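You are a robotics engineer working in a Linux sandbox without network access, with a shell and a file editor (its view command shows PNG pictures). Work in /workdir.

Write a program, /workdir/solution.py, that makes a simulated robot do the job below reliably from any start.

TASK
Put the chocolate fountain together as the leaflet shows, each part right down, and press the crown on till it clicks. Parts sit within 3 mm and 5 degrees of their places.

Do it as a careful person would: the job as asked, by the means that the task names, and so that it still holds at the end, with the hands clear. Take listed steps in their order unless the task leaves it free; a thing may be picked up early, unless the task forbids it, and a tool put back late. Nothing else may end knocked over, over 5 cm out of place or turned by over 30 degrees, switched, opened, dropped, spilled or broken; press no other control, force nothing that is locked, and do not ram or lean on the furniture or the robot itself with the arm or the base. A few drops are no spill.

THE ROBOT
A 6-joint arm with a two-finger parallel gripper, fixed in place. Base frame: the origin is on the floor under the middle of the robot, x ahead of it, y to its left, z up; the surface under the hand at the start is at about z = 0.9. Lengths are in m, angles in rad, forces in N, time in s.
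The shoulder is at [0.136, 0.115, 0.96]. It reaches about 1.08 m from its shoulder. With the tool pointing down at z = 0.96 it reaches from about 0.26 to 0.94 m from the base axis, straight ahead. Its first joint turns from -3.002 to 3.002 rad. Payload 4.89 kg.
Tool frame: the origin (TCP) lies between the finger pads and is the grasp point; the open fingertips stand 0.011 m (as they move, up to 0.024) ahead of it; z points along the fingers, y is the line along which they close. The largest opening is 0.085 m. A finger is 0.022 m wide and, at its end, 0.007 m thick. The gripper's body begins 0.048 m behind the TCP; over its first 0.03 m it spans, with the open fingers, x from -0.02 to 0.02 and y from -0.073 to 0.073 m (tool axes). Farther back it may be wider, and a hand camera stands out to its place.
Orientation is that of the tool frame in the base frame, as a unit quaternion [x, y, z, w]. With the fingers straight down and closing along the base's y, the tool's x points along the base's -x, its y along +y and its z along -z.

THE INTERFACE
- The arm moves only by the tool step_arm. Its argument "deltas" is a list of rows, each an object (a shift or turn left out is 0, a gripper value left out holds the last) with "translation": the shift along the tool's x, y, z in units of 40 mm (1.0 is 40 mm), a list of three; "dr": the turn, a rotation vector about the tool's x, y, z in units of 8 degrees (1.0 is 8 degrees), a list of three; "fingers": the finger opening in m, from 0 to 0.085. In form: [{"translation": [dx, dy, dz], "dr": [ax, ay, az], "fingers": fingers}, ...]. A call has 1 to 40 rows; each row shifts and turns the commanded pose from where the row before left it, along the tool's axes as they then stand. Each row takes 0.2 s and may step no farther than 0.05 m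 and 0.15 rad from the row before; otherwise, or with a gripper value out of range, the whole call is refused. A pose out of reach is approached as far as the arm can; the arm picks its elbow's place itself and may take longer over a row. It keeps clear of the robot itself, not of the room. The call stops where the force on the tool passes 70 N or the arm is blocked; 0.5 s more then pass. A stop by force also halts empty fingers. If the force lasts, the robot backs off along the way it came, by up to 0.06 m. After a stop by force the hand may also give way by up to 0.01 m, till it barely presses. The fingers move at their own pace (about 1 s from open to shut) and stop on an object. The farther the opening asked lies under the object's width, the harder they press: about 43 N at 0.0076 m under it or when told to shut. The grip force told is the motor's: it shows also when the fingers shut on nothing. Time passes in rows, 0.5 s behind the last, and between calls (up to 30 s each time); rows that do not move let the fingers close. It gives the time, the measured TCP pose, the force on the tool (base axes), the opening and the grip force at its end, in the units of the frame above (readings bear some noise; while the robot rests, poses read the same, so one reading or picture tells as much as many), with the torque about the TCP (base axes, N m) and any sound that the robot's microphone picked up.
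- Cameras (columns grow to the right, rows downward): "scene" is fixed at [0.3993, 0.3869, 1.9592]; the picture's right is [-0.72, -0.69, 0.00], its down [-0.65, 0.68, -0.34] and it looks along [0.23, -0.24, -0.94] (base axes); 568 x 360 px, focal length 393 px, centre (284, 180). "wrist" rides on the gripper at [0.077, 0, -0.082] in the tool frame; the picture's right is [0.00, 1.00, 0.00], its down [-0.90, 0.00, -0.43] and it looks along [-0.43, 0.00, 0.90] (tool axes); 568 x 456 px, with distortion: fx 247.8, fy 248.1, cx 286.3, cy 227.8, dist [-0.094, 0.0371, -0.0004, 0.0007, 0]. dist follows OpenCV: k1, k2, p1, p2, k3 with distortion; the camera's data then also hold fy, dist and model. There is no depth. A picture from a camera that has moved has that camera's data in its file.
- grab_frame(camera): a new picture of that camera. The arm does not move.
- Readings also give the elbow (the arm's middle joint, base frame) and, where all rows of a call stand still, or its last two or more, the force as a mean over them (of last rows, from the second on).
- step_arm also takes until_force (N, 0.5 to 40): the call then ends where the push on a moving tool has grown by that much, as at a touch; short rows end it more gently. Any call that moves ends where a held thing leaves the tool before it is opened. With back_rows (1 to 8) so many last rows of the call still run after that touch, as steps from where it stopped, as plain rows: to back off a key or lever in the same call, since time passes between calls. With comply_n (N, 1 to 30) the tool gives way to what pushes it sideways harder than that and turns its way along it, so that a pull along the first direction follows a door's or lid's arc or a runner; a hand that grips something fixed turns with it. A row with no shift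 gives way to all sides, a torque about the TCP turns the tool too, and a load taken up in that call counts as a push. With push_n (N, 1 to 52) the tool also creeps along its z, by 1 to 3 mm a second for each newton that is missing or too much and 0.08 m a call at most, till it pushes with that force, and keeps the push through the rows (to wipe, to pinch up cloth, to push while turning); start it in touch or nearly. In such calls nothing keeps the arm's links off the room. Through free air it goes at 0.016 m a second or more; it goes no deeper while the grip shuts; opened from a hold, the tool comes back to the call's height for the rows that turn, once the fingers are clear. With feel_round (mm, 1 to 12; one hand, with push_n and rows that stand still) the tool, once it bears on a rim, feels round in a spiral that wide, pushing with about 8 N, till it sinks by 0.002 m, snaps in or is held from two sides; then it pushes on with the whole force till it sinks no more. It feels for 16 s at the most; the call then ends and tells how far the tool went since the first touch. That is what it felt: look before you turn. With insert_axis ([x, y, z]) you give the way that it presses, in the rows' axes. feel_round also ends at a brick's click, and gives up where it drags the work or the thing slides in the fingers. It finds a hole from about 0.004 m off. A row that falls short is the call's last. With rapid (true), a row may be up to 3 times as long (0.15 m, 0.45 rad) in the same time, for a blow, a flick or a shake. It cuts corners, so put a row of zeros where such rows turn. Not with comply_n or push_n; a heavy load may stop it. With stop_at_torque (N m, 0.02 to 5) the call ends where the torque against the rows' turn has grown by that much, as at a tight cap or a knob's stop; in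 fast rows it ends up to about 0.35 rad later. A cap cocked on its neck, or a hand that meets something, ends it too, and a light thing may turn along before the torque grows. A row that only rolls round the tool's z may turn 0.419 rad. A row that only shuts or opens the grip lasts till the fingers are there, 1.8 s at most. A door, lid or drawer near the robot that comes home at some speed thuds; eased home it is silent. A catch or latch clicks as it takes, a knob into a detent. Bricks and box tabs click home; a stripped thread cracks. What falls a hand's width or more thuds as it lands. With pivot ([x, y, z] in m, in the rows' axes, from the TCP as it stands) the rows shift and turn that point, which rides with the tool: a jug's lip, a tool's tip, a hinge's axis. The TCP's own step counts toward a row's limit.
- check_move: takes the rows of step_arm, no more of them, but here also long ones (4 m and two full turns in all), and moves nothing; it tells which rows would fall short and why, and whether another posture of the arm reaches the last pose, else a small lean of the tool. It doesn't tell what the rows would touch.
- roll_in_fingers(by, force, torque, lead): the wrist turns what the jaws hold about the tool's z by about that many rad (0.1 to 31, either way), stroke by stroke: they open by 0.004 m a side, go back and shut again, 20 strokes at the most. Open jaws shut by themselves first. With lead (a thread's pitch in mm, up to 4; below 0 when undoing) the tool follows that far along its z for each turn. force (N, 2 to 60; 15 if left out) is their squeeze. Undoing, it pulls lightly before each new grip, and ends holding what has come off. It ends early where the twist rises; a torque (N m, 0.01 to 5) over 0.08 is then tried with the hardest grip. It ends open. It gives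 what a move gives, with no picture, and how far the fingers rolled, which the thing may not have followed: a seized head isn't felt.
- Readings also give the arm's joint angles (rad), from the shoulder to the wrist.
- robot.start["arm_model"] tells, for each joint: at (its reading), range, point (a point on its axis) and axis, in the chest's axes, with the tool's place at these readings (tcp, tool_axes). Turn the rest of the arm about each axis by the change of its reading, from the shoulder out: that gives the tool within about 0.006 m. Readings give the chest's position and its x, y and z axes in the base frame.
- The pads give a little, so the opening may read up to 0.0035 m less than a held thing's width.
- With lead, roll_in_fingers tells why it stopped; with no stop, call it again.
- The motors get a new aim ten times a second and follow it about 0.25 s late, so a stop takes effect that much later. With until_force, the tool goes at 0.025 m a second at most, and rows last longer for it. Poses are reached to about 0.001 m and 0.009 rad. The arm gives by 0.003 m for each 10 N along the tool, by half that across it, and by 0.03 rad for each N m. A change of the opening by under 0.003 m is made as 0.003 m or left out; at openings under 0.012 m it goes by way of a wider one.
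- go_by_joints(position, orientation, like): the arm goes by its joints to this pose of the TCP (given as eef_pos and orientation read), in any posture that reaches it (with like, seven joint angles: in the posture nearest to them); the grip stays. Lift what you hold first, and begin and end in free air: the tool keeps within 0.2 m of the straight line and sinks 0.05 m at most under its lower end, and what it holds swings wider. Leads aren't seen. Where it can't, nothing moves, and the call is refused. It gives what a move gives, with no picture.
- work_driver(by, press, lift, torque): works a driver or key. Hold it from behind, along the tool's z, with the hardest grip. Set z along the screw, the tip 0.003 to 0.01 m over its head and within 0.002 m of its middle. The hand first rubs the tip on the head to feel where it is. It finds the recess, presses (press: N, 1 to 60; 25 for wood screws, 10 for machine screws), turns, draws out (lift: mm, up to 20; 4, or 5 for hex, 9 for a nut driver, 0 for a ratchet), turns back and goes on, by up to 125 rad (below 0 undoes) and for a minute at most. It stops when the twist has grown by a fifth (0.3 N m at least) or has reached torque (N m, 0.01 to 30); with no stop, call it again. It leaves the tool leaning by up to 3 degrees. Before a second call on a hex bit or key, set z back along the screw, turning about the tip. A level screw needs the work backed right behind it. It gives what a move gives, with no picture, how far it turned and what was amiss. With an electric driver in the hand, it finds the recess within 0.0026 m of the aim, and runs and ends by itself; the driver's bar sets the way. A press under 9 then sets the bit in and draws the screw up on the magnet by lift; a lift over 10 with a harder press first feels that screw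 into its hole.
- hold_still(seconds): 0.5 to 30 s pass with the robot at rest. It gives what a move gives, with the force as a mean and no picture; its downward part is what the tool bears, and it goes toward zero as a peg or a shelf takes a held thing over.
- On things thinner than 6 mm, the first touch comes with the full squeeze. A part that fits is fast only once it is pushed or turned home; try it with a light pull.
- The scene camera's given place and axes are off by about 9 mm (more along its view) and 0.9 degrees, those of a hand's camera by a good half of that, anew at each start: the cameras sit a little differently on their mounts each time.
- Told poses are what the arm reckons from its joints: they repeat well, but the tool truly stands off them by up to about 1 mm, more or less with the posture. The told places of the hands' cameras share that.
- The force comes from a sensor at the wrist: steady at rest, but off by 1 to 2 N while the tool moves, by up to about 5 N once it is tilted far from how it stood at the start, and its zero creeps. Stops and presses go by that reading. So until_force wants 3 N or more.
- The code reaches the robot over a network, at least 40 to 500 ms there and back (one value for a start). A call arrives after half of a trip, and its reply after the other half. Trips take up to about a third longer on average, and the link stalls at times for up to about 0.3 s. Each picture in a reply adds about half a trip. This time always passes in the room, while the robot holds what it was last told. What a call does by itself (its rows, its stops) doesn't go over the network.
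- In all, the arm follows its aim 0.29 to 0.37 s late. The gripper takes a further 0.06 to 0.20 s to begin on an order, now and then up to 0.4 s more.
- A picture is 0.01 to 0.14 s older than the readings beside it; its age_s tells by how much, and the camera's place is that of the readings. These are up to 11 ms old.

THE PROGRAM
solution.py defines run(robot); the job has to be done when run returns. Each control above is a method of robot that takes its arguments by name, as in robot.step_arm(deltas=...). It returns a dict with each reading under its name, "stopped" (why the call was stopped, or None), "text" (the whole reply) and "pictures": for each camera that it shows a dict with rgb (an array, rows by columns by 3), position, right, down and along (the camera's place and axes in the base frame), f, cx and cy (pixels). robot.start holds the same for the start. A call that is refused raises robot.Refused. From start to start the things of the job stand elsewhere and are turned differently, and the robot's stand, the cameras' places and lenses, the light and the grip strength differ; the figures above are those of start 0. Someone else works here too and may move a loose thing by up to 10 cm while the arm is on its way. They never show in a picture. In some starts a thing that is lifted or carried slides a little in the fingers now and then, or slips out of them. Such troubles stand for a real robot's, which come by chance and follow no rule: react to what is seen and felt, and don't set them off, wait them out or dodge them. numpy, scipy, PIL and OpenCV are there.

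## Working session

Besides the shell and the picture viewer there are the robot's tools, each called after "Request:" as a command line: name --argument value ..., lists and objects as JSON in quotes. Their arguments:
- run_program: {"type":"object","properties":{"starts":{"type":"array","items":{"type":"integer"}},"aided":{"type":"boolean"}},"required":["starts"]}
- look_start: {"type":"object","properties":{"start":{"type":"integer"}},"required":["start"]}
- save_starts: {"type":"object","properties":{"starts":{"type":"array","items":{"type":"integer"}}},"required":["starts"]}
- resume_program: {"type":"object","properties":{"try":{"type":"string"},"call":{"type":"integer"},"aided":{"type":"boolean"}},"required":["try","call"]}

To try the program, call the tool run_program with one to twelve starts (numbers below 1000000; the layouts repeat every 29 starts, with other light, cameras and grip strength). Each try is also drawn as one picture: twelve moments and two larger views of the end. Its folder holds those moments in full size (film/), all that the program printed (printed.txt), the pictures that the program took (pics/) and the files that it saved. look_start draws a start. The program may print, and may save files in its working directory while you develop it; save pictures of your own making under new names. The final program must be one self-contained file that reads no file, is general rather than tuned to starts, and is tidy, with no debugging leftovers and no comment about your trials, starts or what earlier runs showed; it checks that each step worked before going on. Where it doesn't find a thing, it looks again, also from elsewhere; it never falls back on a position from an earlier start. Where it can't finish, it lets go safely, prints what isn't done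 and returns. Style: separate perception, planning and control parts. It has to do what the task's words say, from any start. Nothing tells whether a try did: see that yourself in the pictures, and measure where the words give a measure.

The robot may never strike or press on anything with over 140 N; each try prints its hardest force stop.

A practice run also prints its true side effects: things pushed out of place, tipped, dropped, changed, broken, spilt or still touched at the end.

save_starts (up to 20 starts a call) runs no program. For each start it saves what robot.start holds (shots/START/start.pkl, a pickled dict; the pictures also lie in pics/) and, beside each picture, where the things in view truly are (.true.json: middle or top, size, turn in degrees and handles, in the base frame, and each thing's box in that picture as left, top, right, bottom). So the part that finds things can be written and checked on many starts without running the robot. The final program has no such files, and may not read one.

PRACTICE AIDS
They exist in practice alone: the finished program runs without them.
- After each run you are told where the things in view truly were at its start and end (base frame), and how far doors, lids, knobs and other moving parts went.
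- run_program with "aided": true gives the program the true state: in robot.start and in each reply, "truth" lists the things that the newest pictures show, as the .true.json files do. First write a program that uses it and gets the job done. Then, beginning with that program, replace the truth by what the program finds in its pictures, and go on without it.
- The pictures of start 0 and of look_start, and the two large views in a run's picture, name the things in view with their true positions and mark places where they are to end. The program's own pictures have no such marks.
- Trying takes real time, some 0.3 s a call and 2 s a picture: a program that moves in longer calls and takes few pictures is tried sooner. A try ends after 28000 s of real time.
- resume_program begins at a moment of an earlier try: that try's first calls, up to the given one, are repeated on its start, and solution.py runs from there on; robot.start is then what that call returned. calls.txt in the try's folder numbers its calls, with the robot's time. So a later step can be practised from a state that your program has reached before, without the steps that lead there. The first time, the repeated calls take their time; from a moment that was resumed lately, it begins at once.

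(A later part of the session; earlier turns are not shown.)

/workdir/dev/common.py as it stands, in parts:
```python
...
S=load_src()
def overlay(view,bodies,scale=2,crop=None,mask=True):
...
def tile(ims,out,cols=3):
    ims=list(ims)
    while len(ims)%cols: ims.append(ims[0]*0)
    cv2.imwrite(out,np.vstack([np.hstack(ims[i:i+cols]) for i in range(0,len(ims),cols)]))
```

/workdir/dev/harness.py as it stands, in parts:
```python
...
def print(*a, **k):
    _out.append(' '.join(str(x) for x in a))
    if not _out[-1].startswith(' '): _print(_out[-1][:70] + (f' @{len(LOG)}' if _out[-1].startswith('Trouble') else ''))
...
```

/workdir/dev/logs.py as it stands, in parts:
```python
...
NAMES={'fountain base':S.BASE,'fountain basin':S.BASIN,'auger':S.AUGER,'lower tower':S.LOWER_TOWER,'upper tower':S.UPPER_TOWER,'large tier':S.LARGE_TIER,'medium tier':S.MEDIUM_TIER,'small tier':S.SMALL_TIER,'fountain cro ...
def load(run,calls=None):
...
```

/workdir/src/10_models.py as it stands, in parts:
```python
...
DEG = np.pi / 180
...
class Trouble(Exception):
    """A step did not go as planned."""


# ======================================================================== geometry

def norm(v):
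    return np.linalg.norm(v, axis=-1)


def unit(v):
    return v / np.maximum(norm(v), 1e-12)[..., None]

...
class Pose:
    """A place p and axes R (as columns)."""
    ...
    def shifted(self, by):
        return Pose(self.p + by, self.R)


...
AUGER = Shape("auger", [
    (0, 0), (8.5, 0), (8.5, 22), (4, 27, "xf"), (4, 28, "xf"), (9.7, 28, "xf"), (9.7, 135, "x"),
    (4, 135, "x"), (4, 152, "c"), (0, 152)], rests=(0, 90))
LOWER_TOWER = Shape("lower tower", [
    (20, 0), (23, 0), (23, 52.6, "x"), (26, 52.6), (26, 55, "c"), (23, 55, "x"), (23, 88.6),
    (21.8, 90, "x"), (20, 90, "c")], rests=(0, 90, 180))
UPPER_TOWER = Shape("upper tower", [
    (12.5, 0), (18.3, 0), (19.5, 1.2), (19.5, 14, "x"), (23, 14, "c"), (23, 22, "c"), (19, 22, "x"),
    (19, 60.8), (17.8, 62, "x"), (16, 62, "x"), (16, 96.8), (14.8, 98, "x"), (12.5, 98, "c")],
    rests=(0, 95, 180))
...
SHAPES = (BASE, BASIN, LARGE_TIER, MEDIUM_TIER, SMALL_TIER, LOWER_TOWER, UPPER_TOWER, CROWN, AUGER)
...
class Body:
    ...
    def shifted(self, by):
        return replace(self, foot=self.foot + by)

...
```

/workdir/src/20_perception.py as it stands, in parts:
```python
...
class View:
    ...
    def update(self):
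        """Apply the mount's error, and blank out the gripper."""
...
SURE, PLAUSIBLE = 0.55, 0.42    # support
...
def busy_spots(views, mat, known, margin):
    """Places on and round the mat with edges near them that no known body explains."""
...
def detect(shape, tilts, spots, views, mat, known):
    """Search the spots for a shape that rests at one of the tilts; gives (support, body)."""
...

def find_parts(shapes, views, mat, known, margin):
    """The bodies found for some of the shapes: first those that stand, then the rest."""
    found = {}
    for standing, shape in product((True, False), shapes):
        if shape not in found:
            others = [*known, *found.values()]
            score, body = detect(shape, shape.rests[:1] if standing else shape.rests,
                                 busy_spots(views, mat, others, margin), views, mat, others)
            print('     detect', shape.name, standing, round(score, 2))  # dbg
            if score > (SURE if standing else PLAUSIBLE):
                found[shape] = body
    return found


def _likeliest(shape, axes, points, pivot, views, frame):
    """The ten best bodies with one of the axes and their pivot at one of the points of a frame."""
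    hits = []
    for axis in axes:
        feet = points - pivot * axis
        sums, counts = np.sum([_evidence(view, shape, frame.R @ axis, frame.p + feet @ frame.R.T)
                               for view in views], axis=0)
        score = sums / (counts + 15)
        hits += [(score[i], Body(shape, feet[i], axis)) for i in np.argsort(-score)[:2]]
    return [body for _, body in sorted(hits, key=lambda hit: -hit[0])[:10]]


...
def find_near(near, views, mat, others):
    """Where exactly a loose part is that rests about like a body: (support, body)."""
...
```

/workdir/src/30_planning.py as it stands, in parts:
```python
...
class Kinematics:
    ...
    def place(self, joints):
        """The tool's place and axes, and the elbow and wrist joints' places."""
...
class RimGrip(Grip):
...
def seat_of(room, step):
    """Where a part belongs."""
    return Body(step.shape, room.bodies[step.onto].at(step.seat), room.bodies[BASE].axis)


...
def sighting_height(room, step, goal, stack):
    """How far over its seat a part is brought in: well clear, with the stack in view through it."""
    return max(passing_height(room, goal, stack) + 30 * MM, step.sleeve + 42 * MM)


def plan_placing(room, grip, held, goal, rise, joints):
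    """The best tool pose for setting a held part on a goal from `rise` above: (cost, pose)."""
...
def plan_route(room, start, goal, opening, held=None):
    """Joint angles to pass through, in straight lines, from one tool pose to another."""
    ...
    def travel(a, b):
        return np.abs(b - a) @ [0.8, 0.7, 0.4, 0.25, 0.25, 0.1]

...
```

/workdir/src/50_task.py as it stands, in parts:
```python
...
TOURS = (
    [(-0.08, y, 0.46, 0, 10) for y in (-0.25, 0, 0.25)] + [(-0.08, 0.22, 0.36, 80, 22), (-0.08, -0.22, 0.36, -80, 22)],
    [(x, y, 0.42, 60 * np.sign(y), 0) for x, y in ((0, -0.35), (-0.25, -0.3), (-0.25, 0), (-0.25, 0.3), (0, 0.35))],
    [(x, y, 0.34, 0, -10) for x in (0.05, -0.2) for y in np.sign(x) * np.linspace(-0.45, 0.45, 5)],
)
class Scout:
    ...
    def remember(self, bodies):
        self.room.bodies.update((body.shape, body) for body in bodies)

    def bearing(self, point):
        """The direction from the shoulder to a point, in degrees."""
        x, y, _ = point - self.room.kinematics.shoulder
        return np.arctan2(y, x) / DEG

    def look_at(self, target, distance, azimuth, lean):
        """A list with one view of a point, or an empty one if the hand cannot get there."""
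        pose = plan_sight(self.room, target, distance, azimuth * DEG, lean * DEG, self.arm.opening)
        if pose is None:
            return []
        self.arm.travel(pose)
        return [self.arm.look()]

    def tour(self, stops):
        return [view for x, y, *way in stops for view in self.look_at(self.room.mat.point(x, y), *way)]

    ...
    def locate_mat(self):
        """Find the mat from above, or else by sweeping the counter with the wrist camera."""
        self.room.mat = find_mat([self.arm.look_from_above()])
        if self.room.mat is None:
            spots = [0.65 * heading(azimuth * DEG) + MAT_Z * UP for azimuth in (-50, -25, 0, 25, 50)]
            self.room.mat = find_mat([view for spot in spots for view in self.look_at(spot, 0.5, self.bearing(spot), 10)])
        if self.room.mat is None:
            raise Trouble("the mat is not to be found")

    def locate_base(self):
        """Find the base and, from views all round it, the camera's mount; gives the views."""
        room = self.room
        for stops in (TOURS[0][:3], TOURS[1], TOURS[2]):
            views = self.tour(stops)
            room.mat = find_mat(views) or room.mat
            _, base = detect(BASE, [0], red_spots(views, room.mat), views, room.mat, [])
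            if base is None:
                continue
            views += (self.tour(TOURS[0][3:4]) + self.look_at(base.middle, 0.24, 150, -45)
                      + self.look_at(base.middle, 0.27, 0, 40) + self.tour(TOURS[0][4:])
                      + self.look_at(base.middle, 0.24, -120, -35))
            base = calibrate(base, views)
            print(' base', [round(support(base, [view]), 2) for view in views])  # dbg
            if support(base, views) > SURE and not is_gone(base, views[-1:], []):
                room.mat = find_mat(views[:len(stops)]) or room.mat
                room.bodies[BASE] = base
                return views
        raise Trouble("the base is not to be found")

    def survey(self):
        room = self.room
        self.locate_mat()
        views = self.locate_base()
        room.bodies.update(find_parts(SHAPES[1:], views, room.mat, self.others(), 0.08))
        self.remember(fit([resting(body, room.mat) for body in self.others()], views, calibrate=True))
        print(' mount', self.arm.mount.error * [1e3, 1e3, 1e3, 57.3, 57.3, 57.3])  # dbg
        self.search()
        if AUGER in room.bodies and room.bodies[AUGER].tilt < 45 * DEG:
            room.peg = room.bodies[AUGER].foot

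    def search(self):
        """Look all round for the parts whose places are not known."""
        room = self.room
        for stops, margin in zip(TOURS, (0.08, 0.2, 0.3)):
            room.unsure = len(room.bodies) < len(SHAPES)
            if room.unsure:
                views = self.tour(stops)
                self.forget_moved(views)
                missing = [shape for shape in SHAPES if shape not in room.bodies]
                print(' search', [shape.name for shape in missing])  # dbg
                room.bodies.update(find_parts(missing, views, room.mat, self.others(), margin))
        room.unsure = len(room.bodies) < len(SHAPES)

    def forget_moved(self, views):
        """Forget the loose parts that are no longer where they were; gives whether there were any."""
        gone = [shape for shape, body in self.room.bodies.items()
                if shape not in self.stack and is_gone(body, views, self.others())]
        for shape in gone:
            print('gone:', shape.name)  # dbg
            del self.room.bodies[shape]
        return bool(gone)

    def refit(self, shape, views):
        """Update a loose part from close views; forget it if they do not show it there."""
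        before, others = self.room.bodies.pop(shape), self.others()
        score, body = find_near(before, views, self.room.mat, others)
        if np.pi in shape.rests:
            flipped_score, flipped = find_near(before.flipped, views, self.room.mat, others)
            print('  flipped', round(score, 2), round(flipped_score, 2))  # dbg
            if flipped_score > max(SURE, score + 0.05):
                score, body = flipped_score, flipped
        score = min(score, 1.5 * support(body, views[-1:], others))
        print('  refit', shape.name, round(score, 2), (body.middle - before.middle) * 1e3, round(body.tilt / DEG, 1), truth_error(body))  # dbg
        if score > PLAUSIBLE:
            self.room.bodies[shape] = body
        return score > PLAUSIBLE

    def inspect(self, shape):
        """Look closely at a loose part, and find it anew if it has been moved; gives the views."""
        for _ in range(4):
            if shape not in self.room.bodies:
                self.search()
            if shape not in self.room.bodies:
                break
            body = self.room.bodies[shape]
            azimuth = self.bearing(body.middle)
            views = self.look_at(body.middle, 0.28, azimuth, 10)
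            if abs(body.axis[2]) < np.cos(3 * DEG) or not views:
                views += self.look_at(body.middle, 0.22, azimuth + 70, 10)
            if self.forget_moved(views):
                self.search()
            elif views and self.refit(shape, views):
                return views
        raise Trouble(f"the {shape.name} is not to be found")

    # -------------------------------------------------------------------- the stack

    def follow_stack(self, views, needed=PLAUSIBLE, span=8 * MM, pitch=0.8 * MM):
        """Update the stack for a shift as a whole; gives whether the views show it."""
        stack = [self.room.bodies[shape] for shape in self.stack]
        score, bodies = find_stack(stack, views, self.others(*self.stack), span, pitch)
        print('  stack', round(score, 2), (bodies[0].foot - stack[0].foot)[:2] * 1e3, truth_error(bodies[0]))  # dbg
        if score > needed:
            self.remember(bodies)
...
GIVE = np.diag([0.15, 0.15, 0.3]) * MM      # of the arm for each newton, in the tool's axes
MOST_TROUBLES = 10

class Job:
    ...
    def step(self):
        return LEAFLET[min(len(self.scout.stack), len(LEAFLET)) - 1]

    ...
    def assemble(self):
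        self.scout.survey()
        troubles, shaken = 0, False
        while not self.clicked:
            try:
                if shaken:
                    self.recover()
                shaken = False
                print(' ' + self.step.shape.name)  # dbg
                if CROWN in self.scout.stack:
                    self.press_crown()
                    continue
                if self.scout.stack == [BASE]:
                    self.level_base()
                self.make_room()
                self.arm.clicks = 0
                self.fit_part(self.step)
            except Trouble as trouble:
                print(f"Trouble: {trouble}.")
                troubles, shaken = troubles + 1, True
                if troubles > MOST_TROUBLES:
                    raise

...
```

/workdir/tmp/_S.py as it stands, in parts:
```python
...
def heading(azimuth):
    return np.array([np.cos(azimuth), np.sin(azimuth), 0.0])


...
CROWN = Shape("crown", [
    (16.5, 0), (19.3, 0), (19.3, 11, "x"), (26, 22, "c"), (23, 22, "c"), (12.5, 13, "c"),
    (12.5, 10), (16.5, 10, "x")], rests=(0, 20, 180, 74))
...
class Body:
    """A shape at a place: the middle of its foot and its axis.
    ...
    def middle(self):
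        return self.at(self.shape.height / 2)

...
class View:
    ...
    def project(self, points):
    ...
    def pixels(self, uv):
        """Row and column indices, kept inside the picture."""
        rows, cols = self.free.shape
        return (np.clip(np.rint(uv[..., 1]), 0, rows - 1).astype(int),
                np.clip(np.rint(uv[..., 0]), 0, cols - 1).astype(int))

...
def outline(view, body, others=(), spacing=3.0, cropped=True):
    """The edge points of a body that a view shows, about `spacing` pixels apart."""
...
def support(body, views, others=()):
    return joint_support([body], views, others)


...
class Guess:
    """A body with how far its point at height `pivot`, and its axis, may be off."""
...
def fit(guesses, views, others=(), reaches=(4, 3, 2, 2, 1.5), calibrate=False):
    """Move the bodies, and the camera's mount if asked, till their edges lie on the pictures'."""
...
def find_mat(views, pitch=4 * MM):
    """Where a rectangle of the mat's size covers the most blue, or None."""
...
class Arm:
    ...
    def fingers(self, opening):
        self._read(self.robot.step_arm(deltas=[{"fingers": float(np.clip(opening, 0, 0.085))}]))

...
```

```bash
cd /workdir; python3 - <<'EOF'
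p='src/10_models.py'; s=open(p).read()
s=s.replace('''    """A step did not go as planned."""
''','''    """A step did not go as planned."""
    weight = 1


class Lost(Trouble):
    """A thing is nowhere to be seen."""
    weight = 5

    def __str__(self):
        return f"the {self.args[0]} is not to be found"
''')
open(p,'w').write(s)

p='src/20_perception.py'; s=open(p).read()
old=s[s.index('def find_parts('):s.index('def _likeliest(')]
new='''def find_parts(shapes, views, mat, known, margin):
    """What is found of some shapes, first of those that stand: a list of (support, body)."""
    found = {}
    for standing, shape in product((True, False), shapes):
        if shape not in found:
            others = [*known, *(body for _, body in found.values())]
            score, body = detect(shape, shape.rests[:1] if standing else shape.rests,
                                 busy_spots(views, mat, others, margin), views, mat, others)
            print('     detect', shape.name, standing, round(score, 2))  # dbg
            if score > (SURE if standing else PLAUSIBLE):
                found[shape] = score, body
    return list(found.values())


'''
s=s.replace(old,new)
open(p,'w').write(s)

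p='src/50_task.py'; s=open(p).read()
s=s.replace('raise Trouble("the mat is not to be found")','raise Lost("mat")').replace('raise Trouble("the base is not to be found")','raise Lost("base")')
s=s.replace('''        room.bodies.update(find_parts(SHAPES[1:], views, room.mat, self.others(), 0.08))
''','''        self.remember(body for _, body in find_parts(SHAPES[1:], views, room.mat, self.others(), 0.08))
''')
old=s[s.index('    def search(self):'):s.index('    def forget_moved(')]
new='''    def search(self):
        """Look all round for the parts whose places are not known, and closely at doubtful finds."""
        room = self.room
        for stops, margin in zip(TOURS, (0.08, 0.2, 0.3)):
            room.unsure = len(room.bodies) < len(SHAPES)
            if room.unsure:
                views = self.tour(stops)
                self.forget_moved(views)
                missing = [shape for shape in SHAPES if shape not in room.bodies]
                print(' search', [shape.name for shape in missing])  # dbg
                finds = find_parts(missing, views, room.mat, self.others(), margin)
                self.remember(body for _, body in finds)
                for score, body in finds:
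                    if score < SURE:
                        self.refit(body.shape, self.look_closely(body))
        room.unsure = len(room.bodies) < len(SHAPES)

    def look_closely(self, body):
        """A view of a loose part, or two if it does not stand flat."""
        azimuth = self.bearing(body.middle)
        views = self.look_at(body.middle, 0.28, azimuth, 10)
        if abs(body.axis[2]) < np.cos(3 * DEG) or not views:
            views += self.look_at(body.middle, 0.22, azimuth + 70, 10)
        return views

'''
s=s.replace(old,new)
s=s.replace('''        before, others = self.room.bodies.pop(shape), self.others()
        score, body = find_near(before''','''        before, others = self.room.bodies.pop(shape), self.others()
        if not views:
            return False
        score, body = find_near(before''')
old=s[s.index('        for _ in range(4):\n            if shape not in self.room.bodies:'):s.index('    # -------------------------------------------------------------------- the stack')]
new='''        for _ in range(4):
            if shape not in self.room.bodies:
                self.search()
            if shape not in self.room.bodies:
                break
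            views = self.look_closely(self.room.bodies[shape])
            if self.forget_moved(views):
                self.search()
            elif self.refit(shape, views):
                return views
        raise Lost(shape.name)

'''
s=s.replace(old,new)
s=s.replace("troubles, shaken = troubles + 1, True","troubles, shaken = troubles + trouble.weight, True").replace("MOST_TROUBLES = 10","MOST_TROUBLES = 14")
open(p,'w').write(s)
EOF
cat > dev/x_drop.py <<'EOF'
# practice only: let go of some parts in mid-air over the mat, so that the recovery can be tried
_DROPS = {AUGER: 1, LOWER_TOWER: 1, UPPER_TOWER: 1}
_take_aim = Job.take_aim
def _dropping(self, step):
    if _DROPS.get(step.shape):
        _DROPS[step.shape] -= 1
        arm, room = self.arm, self.room
        goal = seat_of(room, step); rise = sighting_height(room, step, goal, self.scout.stack)
        _, pose = plan_placing(room, self.grip, arm.held, goal, rise, arm.joints)
        route = plan_route(room, arm.aim, pose.shifted(rise * goal.axis), arm.opening, arm.held)
        joints = np.concatenate([np.linspace(a, b, 200) for a, b in zip(route, route[1:])])
        p, R, _ = room.kinematics.place(joints)
        s = np.r_[0, np.cumsum(norm(np.diff(p, axis=0)))]
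        i = np.searchsorted(s, min(0.13, 0.5 * s[-1]))
        arm.travel(Pose(p[i], R[i])); arm.fingers(0.085)
        arm.held = None; room.unsure = True
        raise Trouble('TEST DROP ' + step.shape.name)
    return _take_aim(self, step)
Job.take_aim = _dropping
EOF
./build.sh dev/x_drop.py
```

```text
(no output)
```

Request:
run_program --starts '[3,7,13,22]' --aided true

```text
start 3: the program ran to its end; ended at 912 s after 400 calls; force stops 0; side effects: none; picture: runs/022_start3/film.png
truly, at the start (base frame, m): fountain base middle [0.724, 0.236, 0.958], turned 82.0 degrees; fountain basin middle [0.78, 0.583, 0.925], turned 5.0 degrees; auger middle [0.785, 0.12, 0.984], turned -90.0 degrees; lower tower middle [0.711, 0.097, 0.953], turned 7.0 degrees; upper tower middle [0.581, 0.526, 0.957], turned 95.0 degrees; large tier middle [0.769, -0.069, 0.925], turned -89.0 degrees; medium tier middle [0.592, -0.022, 0.924], turned 75.0 degrees; small tier middle [0.615, 0.41, 0.922], turned -90.0 degrees; fountain crown middle [0.596, 0.608, 0.919], turned -119.0 degrees
truly, at the end (base frame, m): fountain base middle [0.724, 0.236, 0.958], turned 82.0 degrees; fountain basin middle [0.724, 0.237, 0.995], turned -10.0 degrees; auger middle [0.995, 0.02, 0.91], turned 168.0 degrees; lower tower middle [0.711, 0.097, 0.953], turned 7.0 degrees; upper tower middle [0.581, 0.526, 0.957], turned 95.0 degrees; large tier middle [0.769, -0.069, 0.925], turned -89.0 degrees; medium tier middle [0.592, -0.022, 0.924], turned 75.0 degrees; small tier middle [0.615, 0.41, 0.922], turned -90.0 degrees; fountain crown middle [0.596, 0.608, 0.919], turned -119.0 degrees
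truly, parts that move: salad spinner lid turns from 0 (shut) to 100 (open) degrees: -0 at the start, -0 to -0 on the way, -0 at the end; salad spinner crank turns from 0 (shut) to 360 (open) degrees: 0 at the start, 0 to 0 on the way, 0 at the end; spinner basket turns from 0 (shut) to 360 (open) degrees: 0 at the start, 0 to 0 on the way, 0 at the end
[call 58 heard: thud]
Trouble: TEST DROP auger. @58
Trouble: the auger is not to be found. @164
Trouble: the auger is not to be found. @283
Trouble: the auger is not to be found. @396
Giving up: the auger is not to be found.
Not done: set on the auger, set on the lower tower, set on the large t

start 7: the program ran to its end; ended at 807 s after 393 calls; force stops 0; side effects: none; picture: runs/022_start7/film.png
truly, at the start (base frame, m): fountain base middle [0.677, 0.33, 0.958], turned -110.0 degrees; fountain basin middle [0.802, 0.629, 0.925], turned -91.0 degrees; auger middle [0.821, 0.209, 0.984], turned -91.0 degrees; lower tower middle [0.752, 0.489, 0.953], turned -168.0 degrees; upper tower middle [0.647, 0.601, 0.957], turned -91.0 degrees; large tier middle [0.819, 0.074, 0.925], turned -91.0 degrees; medium tier middle [0.651, 0.135, 0.924], turned -86.0 degrees; small tier middle [0.655, 0.501, 0.922], turned -91.0 degrees; fountain crown middle [0.611, 0.698, 0.919], turned -156.0 degrees
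truly, at the end (base frame, m): fountain base middle [0.677, 0.33, 0.958], turned -110.0 degrees; fountain basin middle [0.676, 0.329, 0.995], turned -105.0 degrees; auger middle [0.676, 0.33, 1.066], turned -66.0 degrees; lower tower middle [0.676, 0.329, 1.026], turned -21.0 degrees; upper tower middle [0.783, 0.593, 0.928], turned -50.0 degrees; large tier middle [0.676, 0.329, 1.031], turned -76.0 degrees; medium tier middle [0.651, 0.135, 0.924], turned -86.0 degrees; small tier middle [0.655, 0.501, 0.922], turned -91.0 degrees; fountain crown middle [0.611, 0.698, 0.919], turned -156.0 degrees
truly, parts that move: salad spinner lid turns from 0 (shut) to 100 (open) degrees: -0 at the start, -0 to -0 on the way, -0 at the end; salad spinner crank turns from 0 (shut) to 360 (open) degrees: 0 at the start, 0 to 0 on the way, 0 at the end; spinner basket turns from 0 (shut) to 360 (open) degrees: 0 at the start, 0 to 0 on the way, 0 at the end
[call 60 heard: thud]
Trouble: TEST DROP auger. @60
[call 117 heard: thud]
Trouble: TEST DROP lower tower. @117
[call 224 heard: thud]
Trouble: TEST DROP upper tower. @224
Trouble: there is no room to grip the upper tower. @262
Trouble: there is no room to grip the upper tower. @274
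Trouble: there is no room to grip the upper tower. @285
Trouble: there is no room to grip the upper tower. @296
Trouble: there is no room to grip the upper tower. @307
Trouble: there is no room to grip the upper tower. @319
Trouble: there is no room to grip the upper tower. @330
Trouble: there is no room to grip the upper tower. @342
Trouble: there is no room to grip the upper tower. @355
Trouble: there is no room to grip the upper tower. @366
Trouble: there is no room to grip the upper tower. @378
Trouble: there is no room to grip the upper tower. @389
Giving up: there is no room to grip the upper tower.
Not done: set on the upper tower, set on the medium tier, set on the s

start 13: the program ran to its end; ended at 1469 s after 648 calls; force stops 0; side effects: none; picture: runs/022_start13/film.png
truly, at the start (base frame, m): fountain base middle [0.698, 0.114, 0.958], turned 168.0 degrees; fountain basin middle [0.865, 0.484, 0.925], turned -90.0 degrees; auger middle [0.86, 0.01, 0.984], turned -90.0 degrees; lower tower middle [0.869, 0.086, 0.953], turned 35.0 degrees; upper tower middle [0.73, 0.28, 0.957], turned 156.0 degrees; large tier middle [0.864, -0.135, 0.925], turned 11.0 degrees; medium tier middle [0.691, -0.209, 0.924], turned 158.0 degrees; small tier middle [0.904, 0.274, 0.922], turned 106.0 degrees; fountain crown middle [0.687, 0.562, 0.916], turned 133.0 degrees
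truly, at the end (base frame, m): fountain basin middle [0.697, 0.115, 0.995], turned -106.0 degrees; auger middle [0.697, 0.114, 1.066], turned -59.0 degrees; upper tower middle [0.697, 0.115, 1.106], turned 126.0 degrees; large tier middle [0.698, 0.115, 1.031], turned 30.0 degrees; medium tier middle [0.697, 0.115, 1.076], turned -170.0 degrees; small tier middle [0.697, 0.116, 1.117], turned 106.0 degrees; fountain crown middle [0.556, 0.434, 0.922], turned 23.0 degrees; bean cup middle [0.739, 0.699, 0.935], turned 120.0 degrees; citrus press lever middle [1.089, 0.791, 1.361], turned to -0.0 degrees (shut 0.0, open 85.0); citrus press ram middle [1.075, 0.84, 1.144], slid to 0.0 (shut 0.0, open 0.045); orange half middle [1.03, 0.64, 0.917], turned 90.0 degrees; juice glass middle [0.75, 0.9, 0.945], turned 90.0 degrees; citrus press middle [1.06, 0.84, 1.066], turned -90.0 degrees; lid middle [1.19, 0.47, 1.067], turned 90.0 degrees
truly, parts that move: salad spinner lid turns from 0 (shut) to 100 (open) degrees: -0 at the start, -0 to -0 on the way, -0 at the end; spinner basket turns from 0 (shut) to 360 (open) degrees: 0 at the start, 0 to 0 on the way, 0 at the end; salad spinner crank turns from 0 (shut) to 360 (open) degrees: 0 at the start, 0 to 0 on the way, 0 at the end; citrus press ram slides from 0 (shut) to 45 (open) mm: 0 at the start, 0 to 0 on the way, 0 at the end; citrus press lever turns from 0 (shut) to 85 (open) degrees: -0 at the start, -0 to -0 on the way, -0 at the end
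Trouble: the basin has been moved. @23
[call 79 heard: thud]
Trouble: TEST DROP auger. @79
[call 138 heard: thud]
Trouble: TEST DROP lower tower. @138
[call 239 heard: thud]
Trouble: TEST DROP upper tower. @239
Trouble: stopped in row 5: the held thing left the tool; the commanded @293
[call 377 heard: thud]
Trouble: stopped in row 14: the held thing left the tool; the commande @377
Trouble: the crown is not to be found. @494
Trouble: there is no room to grip the crown. @636
Trouble: a pose is out of reach. @639
Trouble: a pose is out of reach. @642
Trouble: a pose is out of reach. @645
Giving up: a pose is out of reach.
Giving up: a pose is out of reach.
Not done: set on the crown, press the crown on.

start 22: the program ran to its end; ended at 703 s after 371 calls; force stops 0; side effects: none; picture: runs/022_start22/film.png
truly, at the start (base frame, m): fountain base middle [0.69, 0.316, 0.958], turned 91.0 degrees; fountain basin middle [0.81, 0.54, 0.925], turned -90.0 degrees; auger middle [0.835, 0.12, 0.984], turned -90.0 degrees; lower tower middle [0.763, 0.112, 0.953], turned -120.0 degrees; upper tower middle [0.858, 0.384, 0.957], turned 36.0 degrees; large tier middle [0.835, -0.015, 0.925], turned -90.0 degrees; medium tier middle [0.626, -0.013, 0.924], turned -68.0 degrees; small tier middle [0.885, 0.293, 0.922], turned 6.0 degrees; fountain crown middle [0.612, 0.542, 0.919], turned 156.0 degrees
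truly, at the end (base frame, m): fountain base middle [0.69, 0.316, 0.958], turned 91.0 degrees; fountain basin middle [0.69, 0.315, 0.995], turned -105.0 degrees; auger middle [0.69, 0.316, 1.066], turned -75.0 degrees; lower tower middle [0.69, 0.315, 1.026], turned -113.0 degrees; upper tower middle [0.887, 0.386, 0.927], turned 127.0 degrees; large tier middle [0.69, 0.314, 1.031], turned -60.0 degrees; medium tier middle [0.626, -0.013, 0.924], turned -68.0 degrees; small tier middle [0.885, 0.293, 0.922], turned 6.0 degrees; fountain crown middle [0.612, 0.542, 0.919], turned 156.0 degrees
truly, parts that move: salad spinner lid turns from 0 (shut) to 100 (open) degrees: -0 at the start, -0 to -0 on the way, -0 at the end; salad spinner crank turns from 0 (shut) to 360 (open) degrees: 0 at the start, 0 to 0 on the way, 0 at the end; spinner basket turns from 0 (shut) to 360 (open) degrees: 0 at the start, 0 to 0 on the way, 0 at the end
[call 62 heard: thud]
Trouble: TEST DROP auger. @62
[call 122 heard: thud]
Trouble: TEST DROP lower tower. @122
[call 207 heard: thud]
Trouble: TEST DROP upper tower. @207
Trouble: there is no room to grip the upper tower. @237
Trouble: there is no room to grip the upper tower. @249
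Trouble: there is no room to grip the upper tower. @260
Trouble: there is no room to grip the upper tower. @271
Trouble: there is no room to grip the upper tower. @283
Trouble: there is no room to grip the upper tower. @297
Trouble: there is no room to grip the upper tower. @309
Trouble: there is no room to grip the upper tower. @320
Trouble: there is no room to grip the upper tower. @332
Trouble: there is no room to grip the upper tower. @344
Trouble: there is no room to grip the upper tower. @355
Trouble: there is no room to grip the upper tower. @367
Giving up: there is no room to grip the upper tower.
Not done: set on the upper tower, set on the medium tier, set on the s
```

```bash
cd /workdir; for s in 7 22; do echo == $s; grep -v -E "seen |flipped|lower " runs/022_start$s/dbg.txt | sed -n '/TEST DROP upper/,$p' | head -14 | cut -c1-160; done; echo == 13; grep -v -E "seen |flipped|  lower " runs/022_start13/dbg.txt | sed -n '/row 14/,$p' | cut -c1-150 | head -70
```

```text
== 7
Trouble: TEST DROP upper tower.
  stack 0.83 [-0.15 -0.11] TRUTH [0.6  0.75 0.4 ] 0.0/0
  seating 0.15 [ 0.36 -0.78 -0.99] 1.6 TRUTH [-106.73 -262.97  176.9 ] 1.6/96 #23 @231
 search ['upper tower']
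     detect upper tower True 0.24
     detect upper tower False 0.4
 search ['upper tower']
     detect upper tower True 0.29
     detect upper tower False 0.47
  refit upper tower 0.6 [-2.98  1.48 -0.32] 95.2 TRUTH [ 1.21  0.38 -0.33] 95.2/96
 upper tower
  refit upper tower 0.61 [-0.33 -0.5   0.48] 95.3 TRUTH [ 0.88 -0.13  0.15] 95.3/96
Trouble: there is no room to grip the upper tower.
  stack 0.82 [ 0.   -0.08] TRUTH [0.61 0.67 0.4 ] 0.0/0
== 22
Trouble: TEST DROP upper tower.
  stack 0.86 [-0.02  0.12] TRUTH [ 2.71 -2.15  0.42] 0.1/0
  seating 0.14 [-10.49   1.35   0.99] 17.6 TRUTH [-192.24  -76.3   178.03] 17.5/96 #21 @215
 search ['upper tower']
     detect upper tower True 0.23
     detect upper tower False 0.44
  refit upper tower 0.63 [-0.38  0.15  0.49] 95.5 TRUTH [ 1.37 -2.43  0.14] 95.5/96
 upper tower
  refit upper tower 0.63 [-0.32 -0.1   0.81] 95.7 TRUTH [ 1.05 -2.52  0.95] 95.7/96
Trouble: there is no room to grip the upper tower.
  stack 0.86 [0.05 0.15] TRUTH [ 2.76 -2.    0.42] 0.1/0
 upper tower
  refit upper tower 0.63 [-0.01 -0.13  0.04] 95.5 TRUTH [ 1.04 -2.65  0.99] 95.5/96
Trouble: there is no room to grip the upper tower.
== 13
 [call 377 stopped: stopped in row 14: the held thing left the tool; the commanded pose is]
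[call 377 heard: thud]
Trouble: stopped in row 14: the held thing left the tool; the commanded pose is now the measured one.
  stack 0.8 [-0.12 -0.04] TRUTH [-0.7   0.22  0.65] 0.1/0
  seating 0.29 [-0.31  0.1  -0.1 ] 1.4 TRUTH [ 140.71 -318.68  234.27] 1.3/71 #40 @384
 search ['crown']
     detect crown True 0.27
     detect crown False 0.41
 search ['crown']
     detect crown True 0.29
     detect crown False 0.51
  refit crown 0.16 [ 2.23 -0.89 -0.97] 75.5 TRUTH [-151.77 -325.78    0.24] 75.5/71
 search ['crown']
     detect crown True 0.3
     detect crown False 0.55
  refit crown 0.37 [ 2.18 -3.53 -0.69] 82.3 TRUTH [  59.32 -159.26    5.83] 82.3/71
  stack 0.81 [0.12 0.03] TRUTH [-0.58  0.25  0.65] 0.1/0
  seating 0.29 [-0.34 -0.08 -0.27] 1.5 TRUTH [ 140.83 -318.85  234.1 ] 1.4/71 #41 @441
 crown
 search ['crown']
     detect crown True 0.26
     detect crown False 0.37
 search ['crown']
     detect crown True 0.31
     detect crown False 0.54
  refit crown 0.4 [ 1.15 -0.32  0.67] 31.1 TRUTH [377.95 313.09  -6.05] 31.1/71
 search ['crown']
     detect crown True 0.31
     detect crown False 0.55
  refit crown 0.37 [ 2.03 -3.12 -0.27] 82.3 TRUTH [  59.23 -158.52    4.44] 82.3/71
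Trouble: the crown is not to be found.
  stack 0.8 [0.15 0.14] TRUTH [-0.42  0.4   0.65] 0.1/0
  seating 0.27 [-0.3  -0.01 -0.37] 1.4 TRUTH [ 141.01 -318.72  234.  ] 1.3/71 #42 @502
 search ['crown']
     detect crown True 0.27
     detect crown False 0.4
 search ['crown']
     detect crown True 0.28
     detect crown False 0.53
  refit crown 0.16 [ 1.9   0.12 -0.81] 76.0 TRUTH [-151.56 -319.98    0.57] 76.0/71
 search ['crown']
     detect crown True 0.31
     detect crown False 0.56
 crown
  refit crown 0.4 [ 2.05 -3.93  0.67] 81.8 TRUTH [  59.1  -170.59    7.49] 81.8/71
 search ['crown']
     detect crown True 0.26
     detect crown False 0.39
 search ['crown']
     detect crown True 0.3
     detect crown False 0.51
  refit crown 0.4 [ 0.99 -0.26  0.57] 31.7 TRUTH [382.39 310.41  -6.65] 31.7/71
 search ['crown']
     detect crown True 0.31
     detect crown False 0.55
  refit crown 0.4 [ 1.96 -4.07  0.46] 82.1 TRUTH [  58.96 -163.45    7.18] 82.1/71
 search ['crown']
     detect crown True 0.24
     detect crown False 0.38
 search ['crown']
     detect crown True 0.28
     detect crown False 0.52
  refit crown 0.47 [1.66 0.5  1.81] 36.3 TRUTH [398.72 299.26  -3.58] 36.3/71
  refit crown 0.5 [0.48 0.6  0.92] 39.3 TRUTH [399.19 299.86  -2.65] 39.3/71
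Trouble: there is no room to grip the crown.
Trouble: a pose is out of reach.
Trouble: a pose is out of reach.
Trouble: a pose is out of reach.
Giving up: a pose is out of reach.
Giving up: a pose is out of reach.
```

```bash
cd /workdir; ls runs/022_start3/film | head -20; python3 - <<'EOF'
import cv2,glob,numpy as np
ims=[]
for s in (3,7,22,13):
    im=cv2.imread(f'runs/022_start{s}/film.png'); ims.append(im[600:,:640])
cv2.imwrite('tmp/a.png',np.vstack([np.hstack(ims[:2]),np.hstack(ims[2:])]))
EOF
```

```text
00_0s.png
01_20s.png
02_62s.png
03_98s.png
04_125s.png
05_177s.png
06_253s.png
07_332s.png
08_424s.png
09_597s.png
10_755s.png
11_912s.png
```

View /workdir/tmp/a.png

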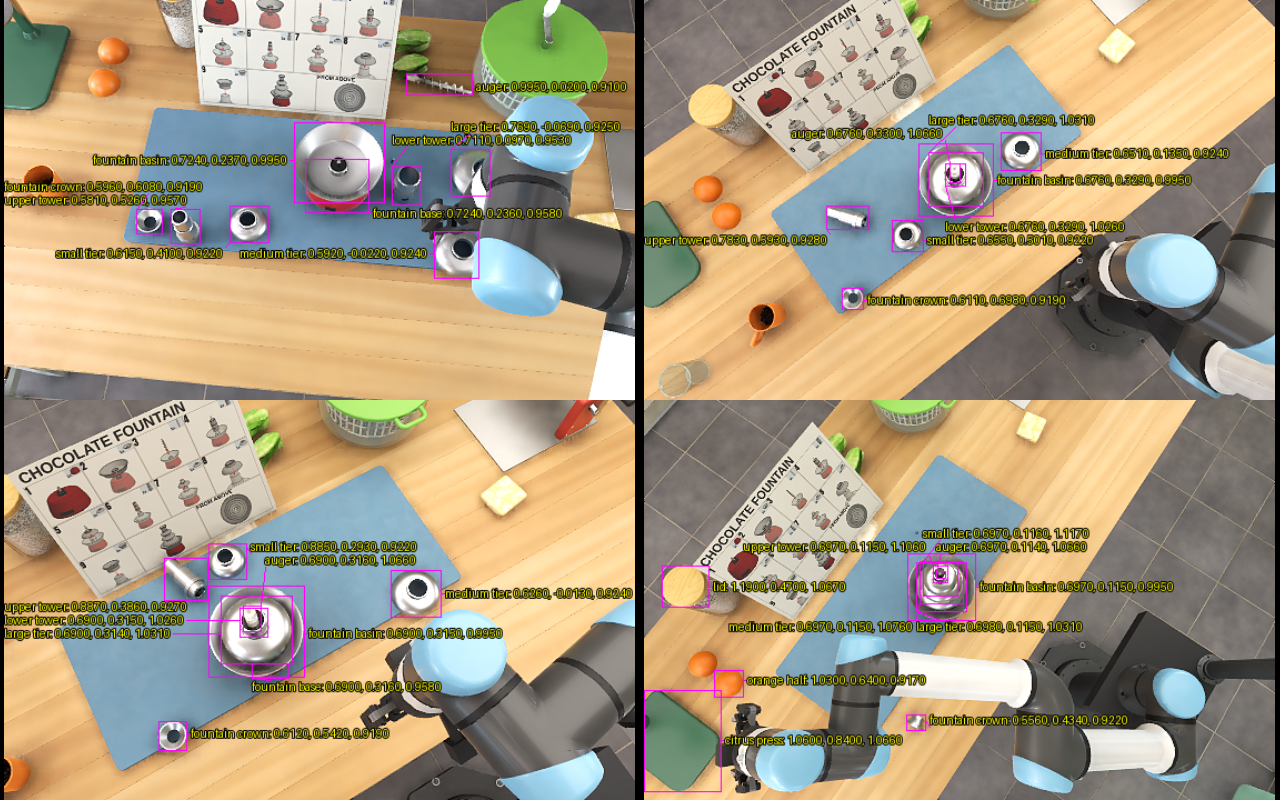

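```bash
cd /workdir/dev; cat > t15.py <<'EOF'
from logs import *
import re
run='022_start13'
start,log,views,scene=load(run,range(385,441))
m=re.search(r'mount \[(.*)\]',open(f'/workdir/runs/{run}/dbg.txt').read())
views[0].mount.error=np.array(m.group(1).split(),float)/[1e3,1e3,1e3,57.3,57.3,57.3]
for v in views: v.update()
c=np.array([0.556,0.434,0.922]); ims=[]
print([v.call for v in views])
for v in views:
    uv=v.project(c[None])[0]; r,cc=v.pixels(uv[None])
    if v.free[r,cc][0]:
        best=max(((S.support(b,[v]),b) for az in np.arange(0,360,15) for b in S.fit([S.Guess(S.Body(S.CROWN,c-0.011*(ax:=np.sin(1.25)*S.heading(az*S.DEG)+np.cos(1.25)*S.UP),ax),0.002,0.1,0.011)],[v])),key=lambda h:h[0])
        print(v.call,uv,np.linalg.norm(v.eye-c).round(2),'grey',v.grey[r,cc],'busy',v.busy[r,cc],round(best[0],2),best[1].axis,best[1].middle)
        x,y=np.int32(np.clip(uv,40,[528,416]))
        ims.append(cv2.resize(np.uint8(np.clip(v.image[y-40:y+40,x-40:x+40,::-1],0,255)),None,fx=3,fy=3,interpolation=cv2.INTER_CUBIC))
tile(ims,'/workdir/tmp/a.png',5)
for t in views[-1].truth or []: print(t['name'],t['centre'],t['tilt'])
print(S.find_mat(views[:3]))
EOF
python3 t15.py
```

```text
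  File "/workdir/dev/t15.py", line 13
    best=max(((S.support(b,[v]),b) for az in np.arange(0,360,15) for b in S.fit([S.Guess(S.Body(S.CROWN,c-0.011*(ax:=np.sin(1.25)*S.heading(az*S.DEG)+np.cos(1.25)*S.UP),ax),0.002,0.1,0.011)],[v])),key=lambda h:h[0])
                                                                                                                 ^^^^^^^^^^^^^^^^^^^^^^^^^^^^^^^^^^^^^^^^^^^^^^^^^^^^^^
SyntaxError: assignment expression cannot be used in a comprehension iterable expression
```

View /workdir/tmp/a.png

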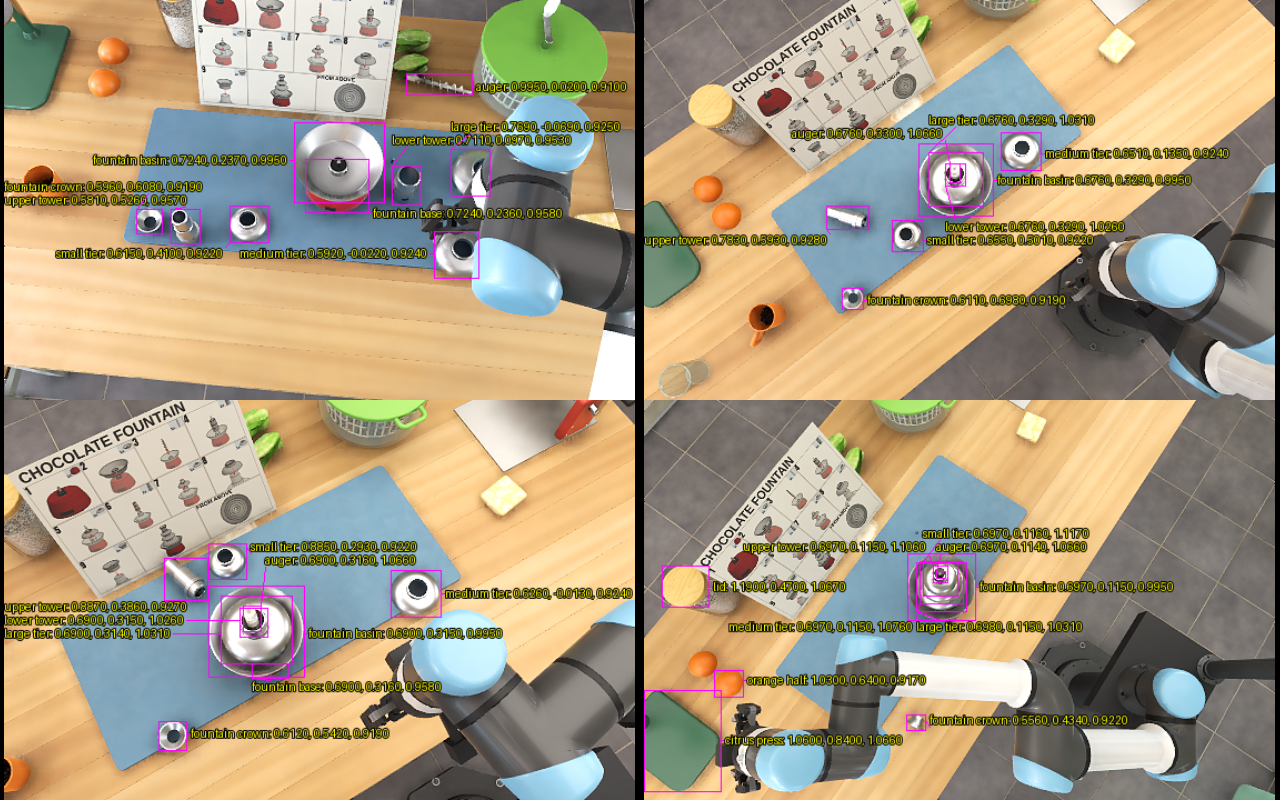

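```bash
cd /workdir/dev; python3 - <<'EOF'
s=open('t15.py').read()
i=s.index('        best=max'); j=s.index('\n',i)
s=s[:i]+'''        axs=[np.sin(1.25)*S.heading(az*S.DEG)+np.cos(1.25)*S.UP for az in np.arange(0,360,15)]
        bs=[S.fit([S.Guess(S.Body(S.CROWN,c-0.011*ax,ax),0.002,0.1,0.011)],[v])[0] for ax in axs]
        best=max(((S.support(b,[v]),b) for b in bs),key=lambda h:h[0])'''+s[j:]
open('t15.py','w').write(s)
EOF
python3 t15.py
```

```text
[386, 388, 390, 392, 394, 397, 399, 401, 403, 405, 407, 409, 412, 414, 417, 420, 423, 426, 429, 431, 433, 435, 437, 439]
388 [470.28  68.65] 0.51 grey [ True] busy [ True] 0.5 [-0.08  0.93  0.36] [0.56 0.43 0.92]
390 [304.19  65.72] 0.43 grey [ True] busy [ True] 0.36 [-0.06  0.94  0.35] [0.56 0.43 0.92]
392 [390.89 182.74] 0.4 grey [ True] busy [ True] 0.49 [-0.06  0.94  0.33] [0.56 0.43 0.92]
401 [448.08 174.83] 0.5 grey [ True] busy [ True] 0.44 [-0.14  0.93  0.35] [0.56 0.43 0.92]
403 [268.21 155.32] 0.41 grey [ True] busy [ True] 0.35 [-0.06  0.94  0.35] [0.56 0.43 0.92]
405 [421.96  32.18] 0.39 grey [ True] busy [ True] 0.65 [-0.1   0.93  0.35] [0.56 0.43 0.92]
407 [435.7  299.73] 0.51 grey [ True] busy [ True] 0.5 [-0.11  0.94  0.31] [0.56 0.43 0.92]
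409 [210.21 332.76] 0.52 grey [ True] busy [ True] 0.5 [-0.07  0.96  0.27] [0.56 0.43 0.92]
423 [151.88 142.69] 0.37 grey [ True] busy [ True] 0.56 [-0.03  0.95  0.31] [0.56 0.43 0.92]
426 [327.04 137.05] 0.34 grey [ True] busy [ True] 0.29 [-0.08  0.94  0.33] [0.56 0.43 0.92]
429 [494.54 140.04] 0.43 grey [ True] busy [ True] 0.52 [-0.08  0.94  0.33] [0.56 0.43 0.92]
435 [421.65 177.7 ] 0.34 grey [ True] busy [ True] 0.57 [-0.12  0.94  0.33] [0.56 0.43 0.92]
437 [312.24 268.24] 0.37 grey [ True] busy [ True] 0.58 [-0.13  0.94  0.33] [0.56 0.43 0.92]
439 [421.09 194.75] 0.58 grey [ True] busy [ True] 0.49 [-0.05  0.94  0.33] [0.56 0.43 0.92]
fountain base [0.698, 0.114, 0.958] 0
fountain basin [0.697, 0.115, 0.995] 0
auger [0.697, 0.114, 1.066] 0
lower tower [0.698, 0.115, 1.026] 0
upper tower [0.697, 0.115, 1.106] 0
large tier [0.698, 0.115, 1.031] 0
medium tier [0.697, 0.115, 1.076] 0
small tier [0.697, 0.116, 1.117] 0
fountain crown [0.556, 0.434, 0.922] 71
blue draining board [0.789, 0.16, 0.912] 0
Mat(centre=array([0.79, 0.16]), azimuth=np.float64(0.008726646259971648))
```

View /workdir/tmp/a.png

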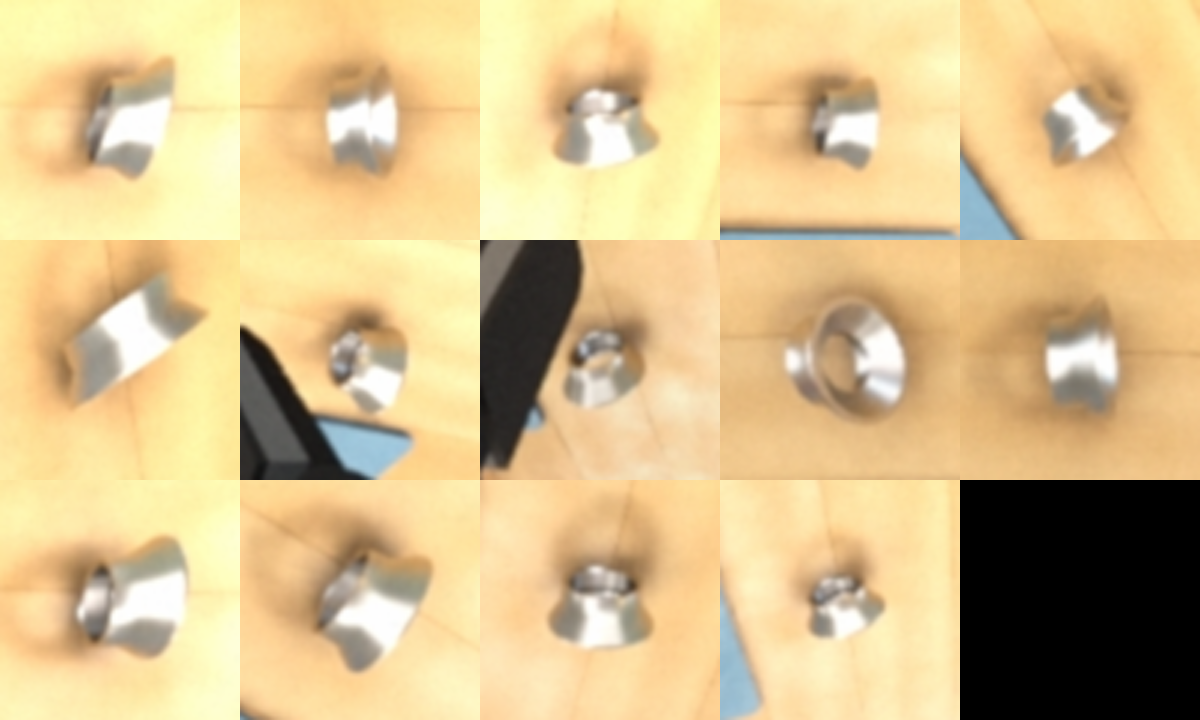

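```bash
cd /workdir/dev; cat > t16.py <<'EOF'
from logs import *
import re
run='022_start13'
start,log,views,scene=load(run,range(385,441))
m=re.search(r'mount \[(.*)\]',open(f'/workdir/runs/{run}/dbg.txt').read())
views[0].mount.error=np.array(m.group(1).split(),float)/[1e3,1e3,1e3,57.3,57.3,57.3]
for v in views: v.update()
mat=S.find_mat(views[:3])
known=[S.Body(NAMES[t['name']],np.array(t['centre'])-S.UP*NAMES[t['name']].height/2,S.UP) for t in views[-1].truth if t['name'] in NAMES and t['tilt']==0]
V={v.call:v for v in views}
tours=[[386,388,390,392,394],[397,399,401,403,405],[412,414,417,420,423,426,429,431,433,435]]
ims=[]
for calls,margin in zip(tours,(0.08,0.2,0.3)):
    vs=[V[c] for c in calls]
    spots=S.busy_spots(vs,mat,known,margin)
    for k in range(3):
        sc,b=S.detect(S.CROWN,S.CROWN.rests,spots,vs,mat,known)
        n=[len(S.outline(v,b,known).uv) for v in vs]
        print(round(sc,2),b.middle,round(b.tilt/S.DEG),n,[round(S.support(b,[v],known),2) for v,c in zip(vs,n) if c])
        spots=spots[S.norm(spots-b.middle[:2])>0.03]
        v=vs[np.argmax(n)]; x,y=np.int32(np.clip(v.project(b.middle[None])[0],50,[518,406]))
        ims.append(overlay(v,[b],3,(x-50,y-50,x+50,y+50),False))
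tile(ims,'/workdir/tmp/a.png',3)
EOF
python3 t16.py
```

```text
0.41 [0.61 0.49 0.93] 75 [0, 55, 69, 86, 0] [np.float64(0.52), np.float64(0.55), np.float64(0.11)]
0.34 [0.97 0.03 0.91] 19 [64, 63, 53, 0, 89] [np.float64(0.21), np.float64(0.37), np.float64(0.29), np.float64(0.34)]
0.33 [0.97 0.24 0.92] 21 [55, 64, 63, 92, 0] [np.float64(0.31), np.float64(0.24), np.float64(0.27), np.float64(0.34)]
0.51 [0.4  0.11 0.92] 76 [0, 0, 71, 0, 0] [np.float64(0.51)]
0.5 [0.93 0.75 0.91] 28 [0, 0, 32, 43, 47] [np.float64(0.42), np.float64(0.42), np.float64(0.42)]
0.49 [0.96 0.73 0.92] 30 [0, 0, 14, 26, 46] [np.float64(0.34), np.float64(0.3), np.float64(0.48)]
0.54 [0.56 0.43 0.92] 71 [0, 0, 0, 0, 116, 89, 46, 0, 0, 60] [np.float64(0.58), np.float64(0.27), np.float64(0.52), np.float64(0.59)]
0.46 [0.92 0.75 0.92] 25 [0, 0, 0, 57, 42, 0, 0, 0, 0, 0] [np.float64(0.49), np.float64(0.32)]
0.39 [ 0.74 -0.44  0.92] 28 [120, 0, 0, 0, 0, 0, 0, 82, 78, 0] [np.float64(0.28), np.float64(0.41), np.float64(0.41)]
```

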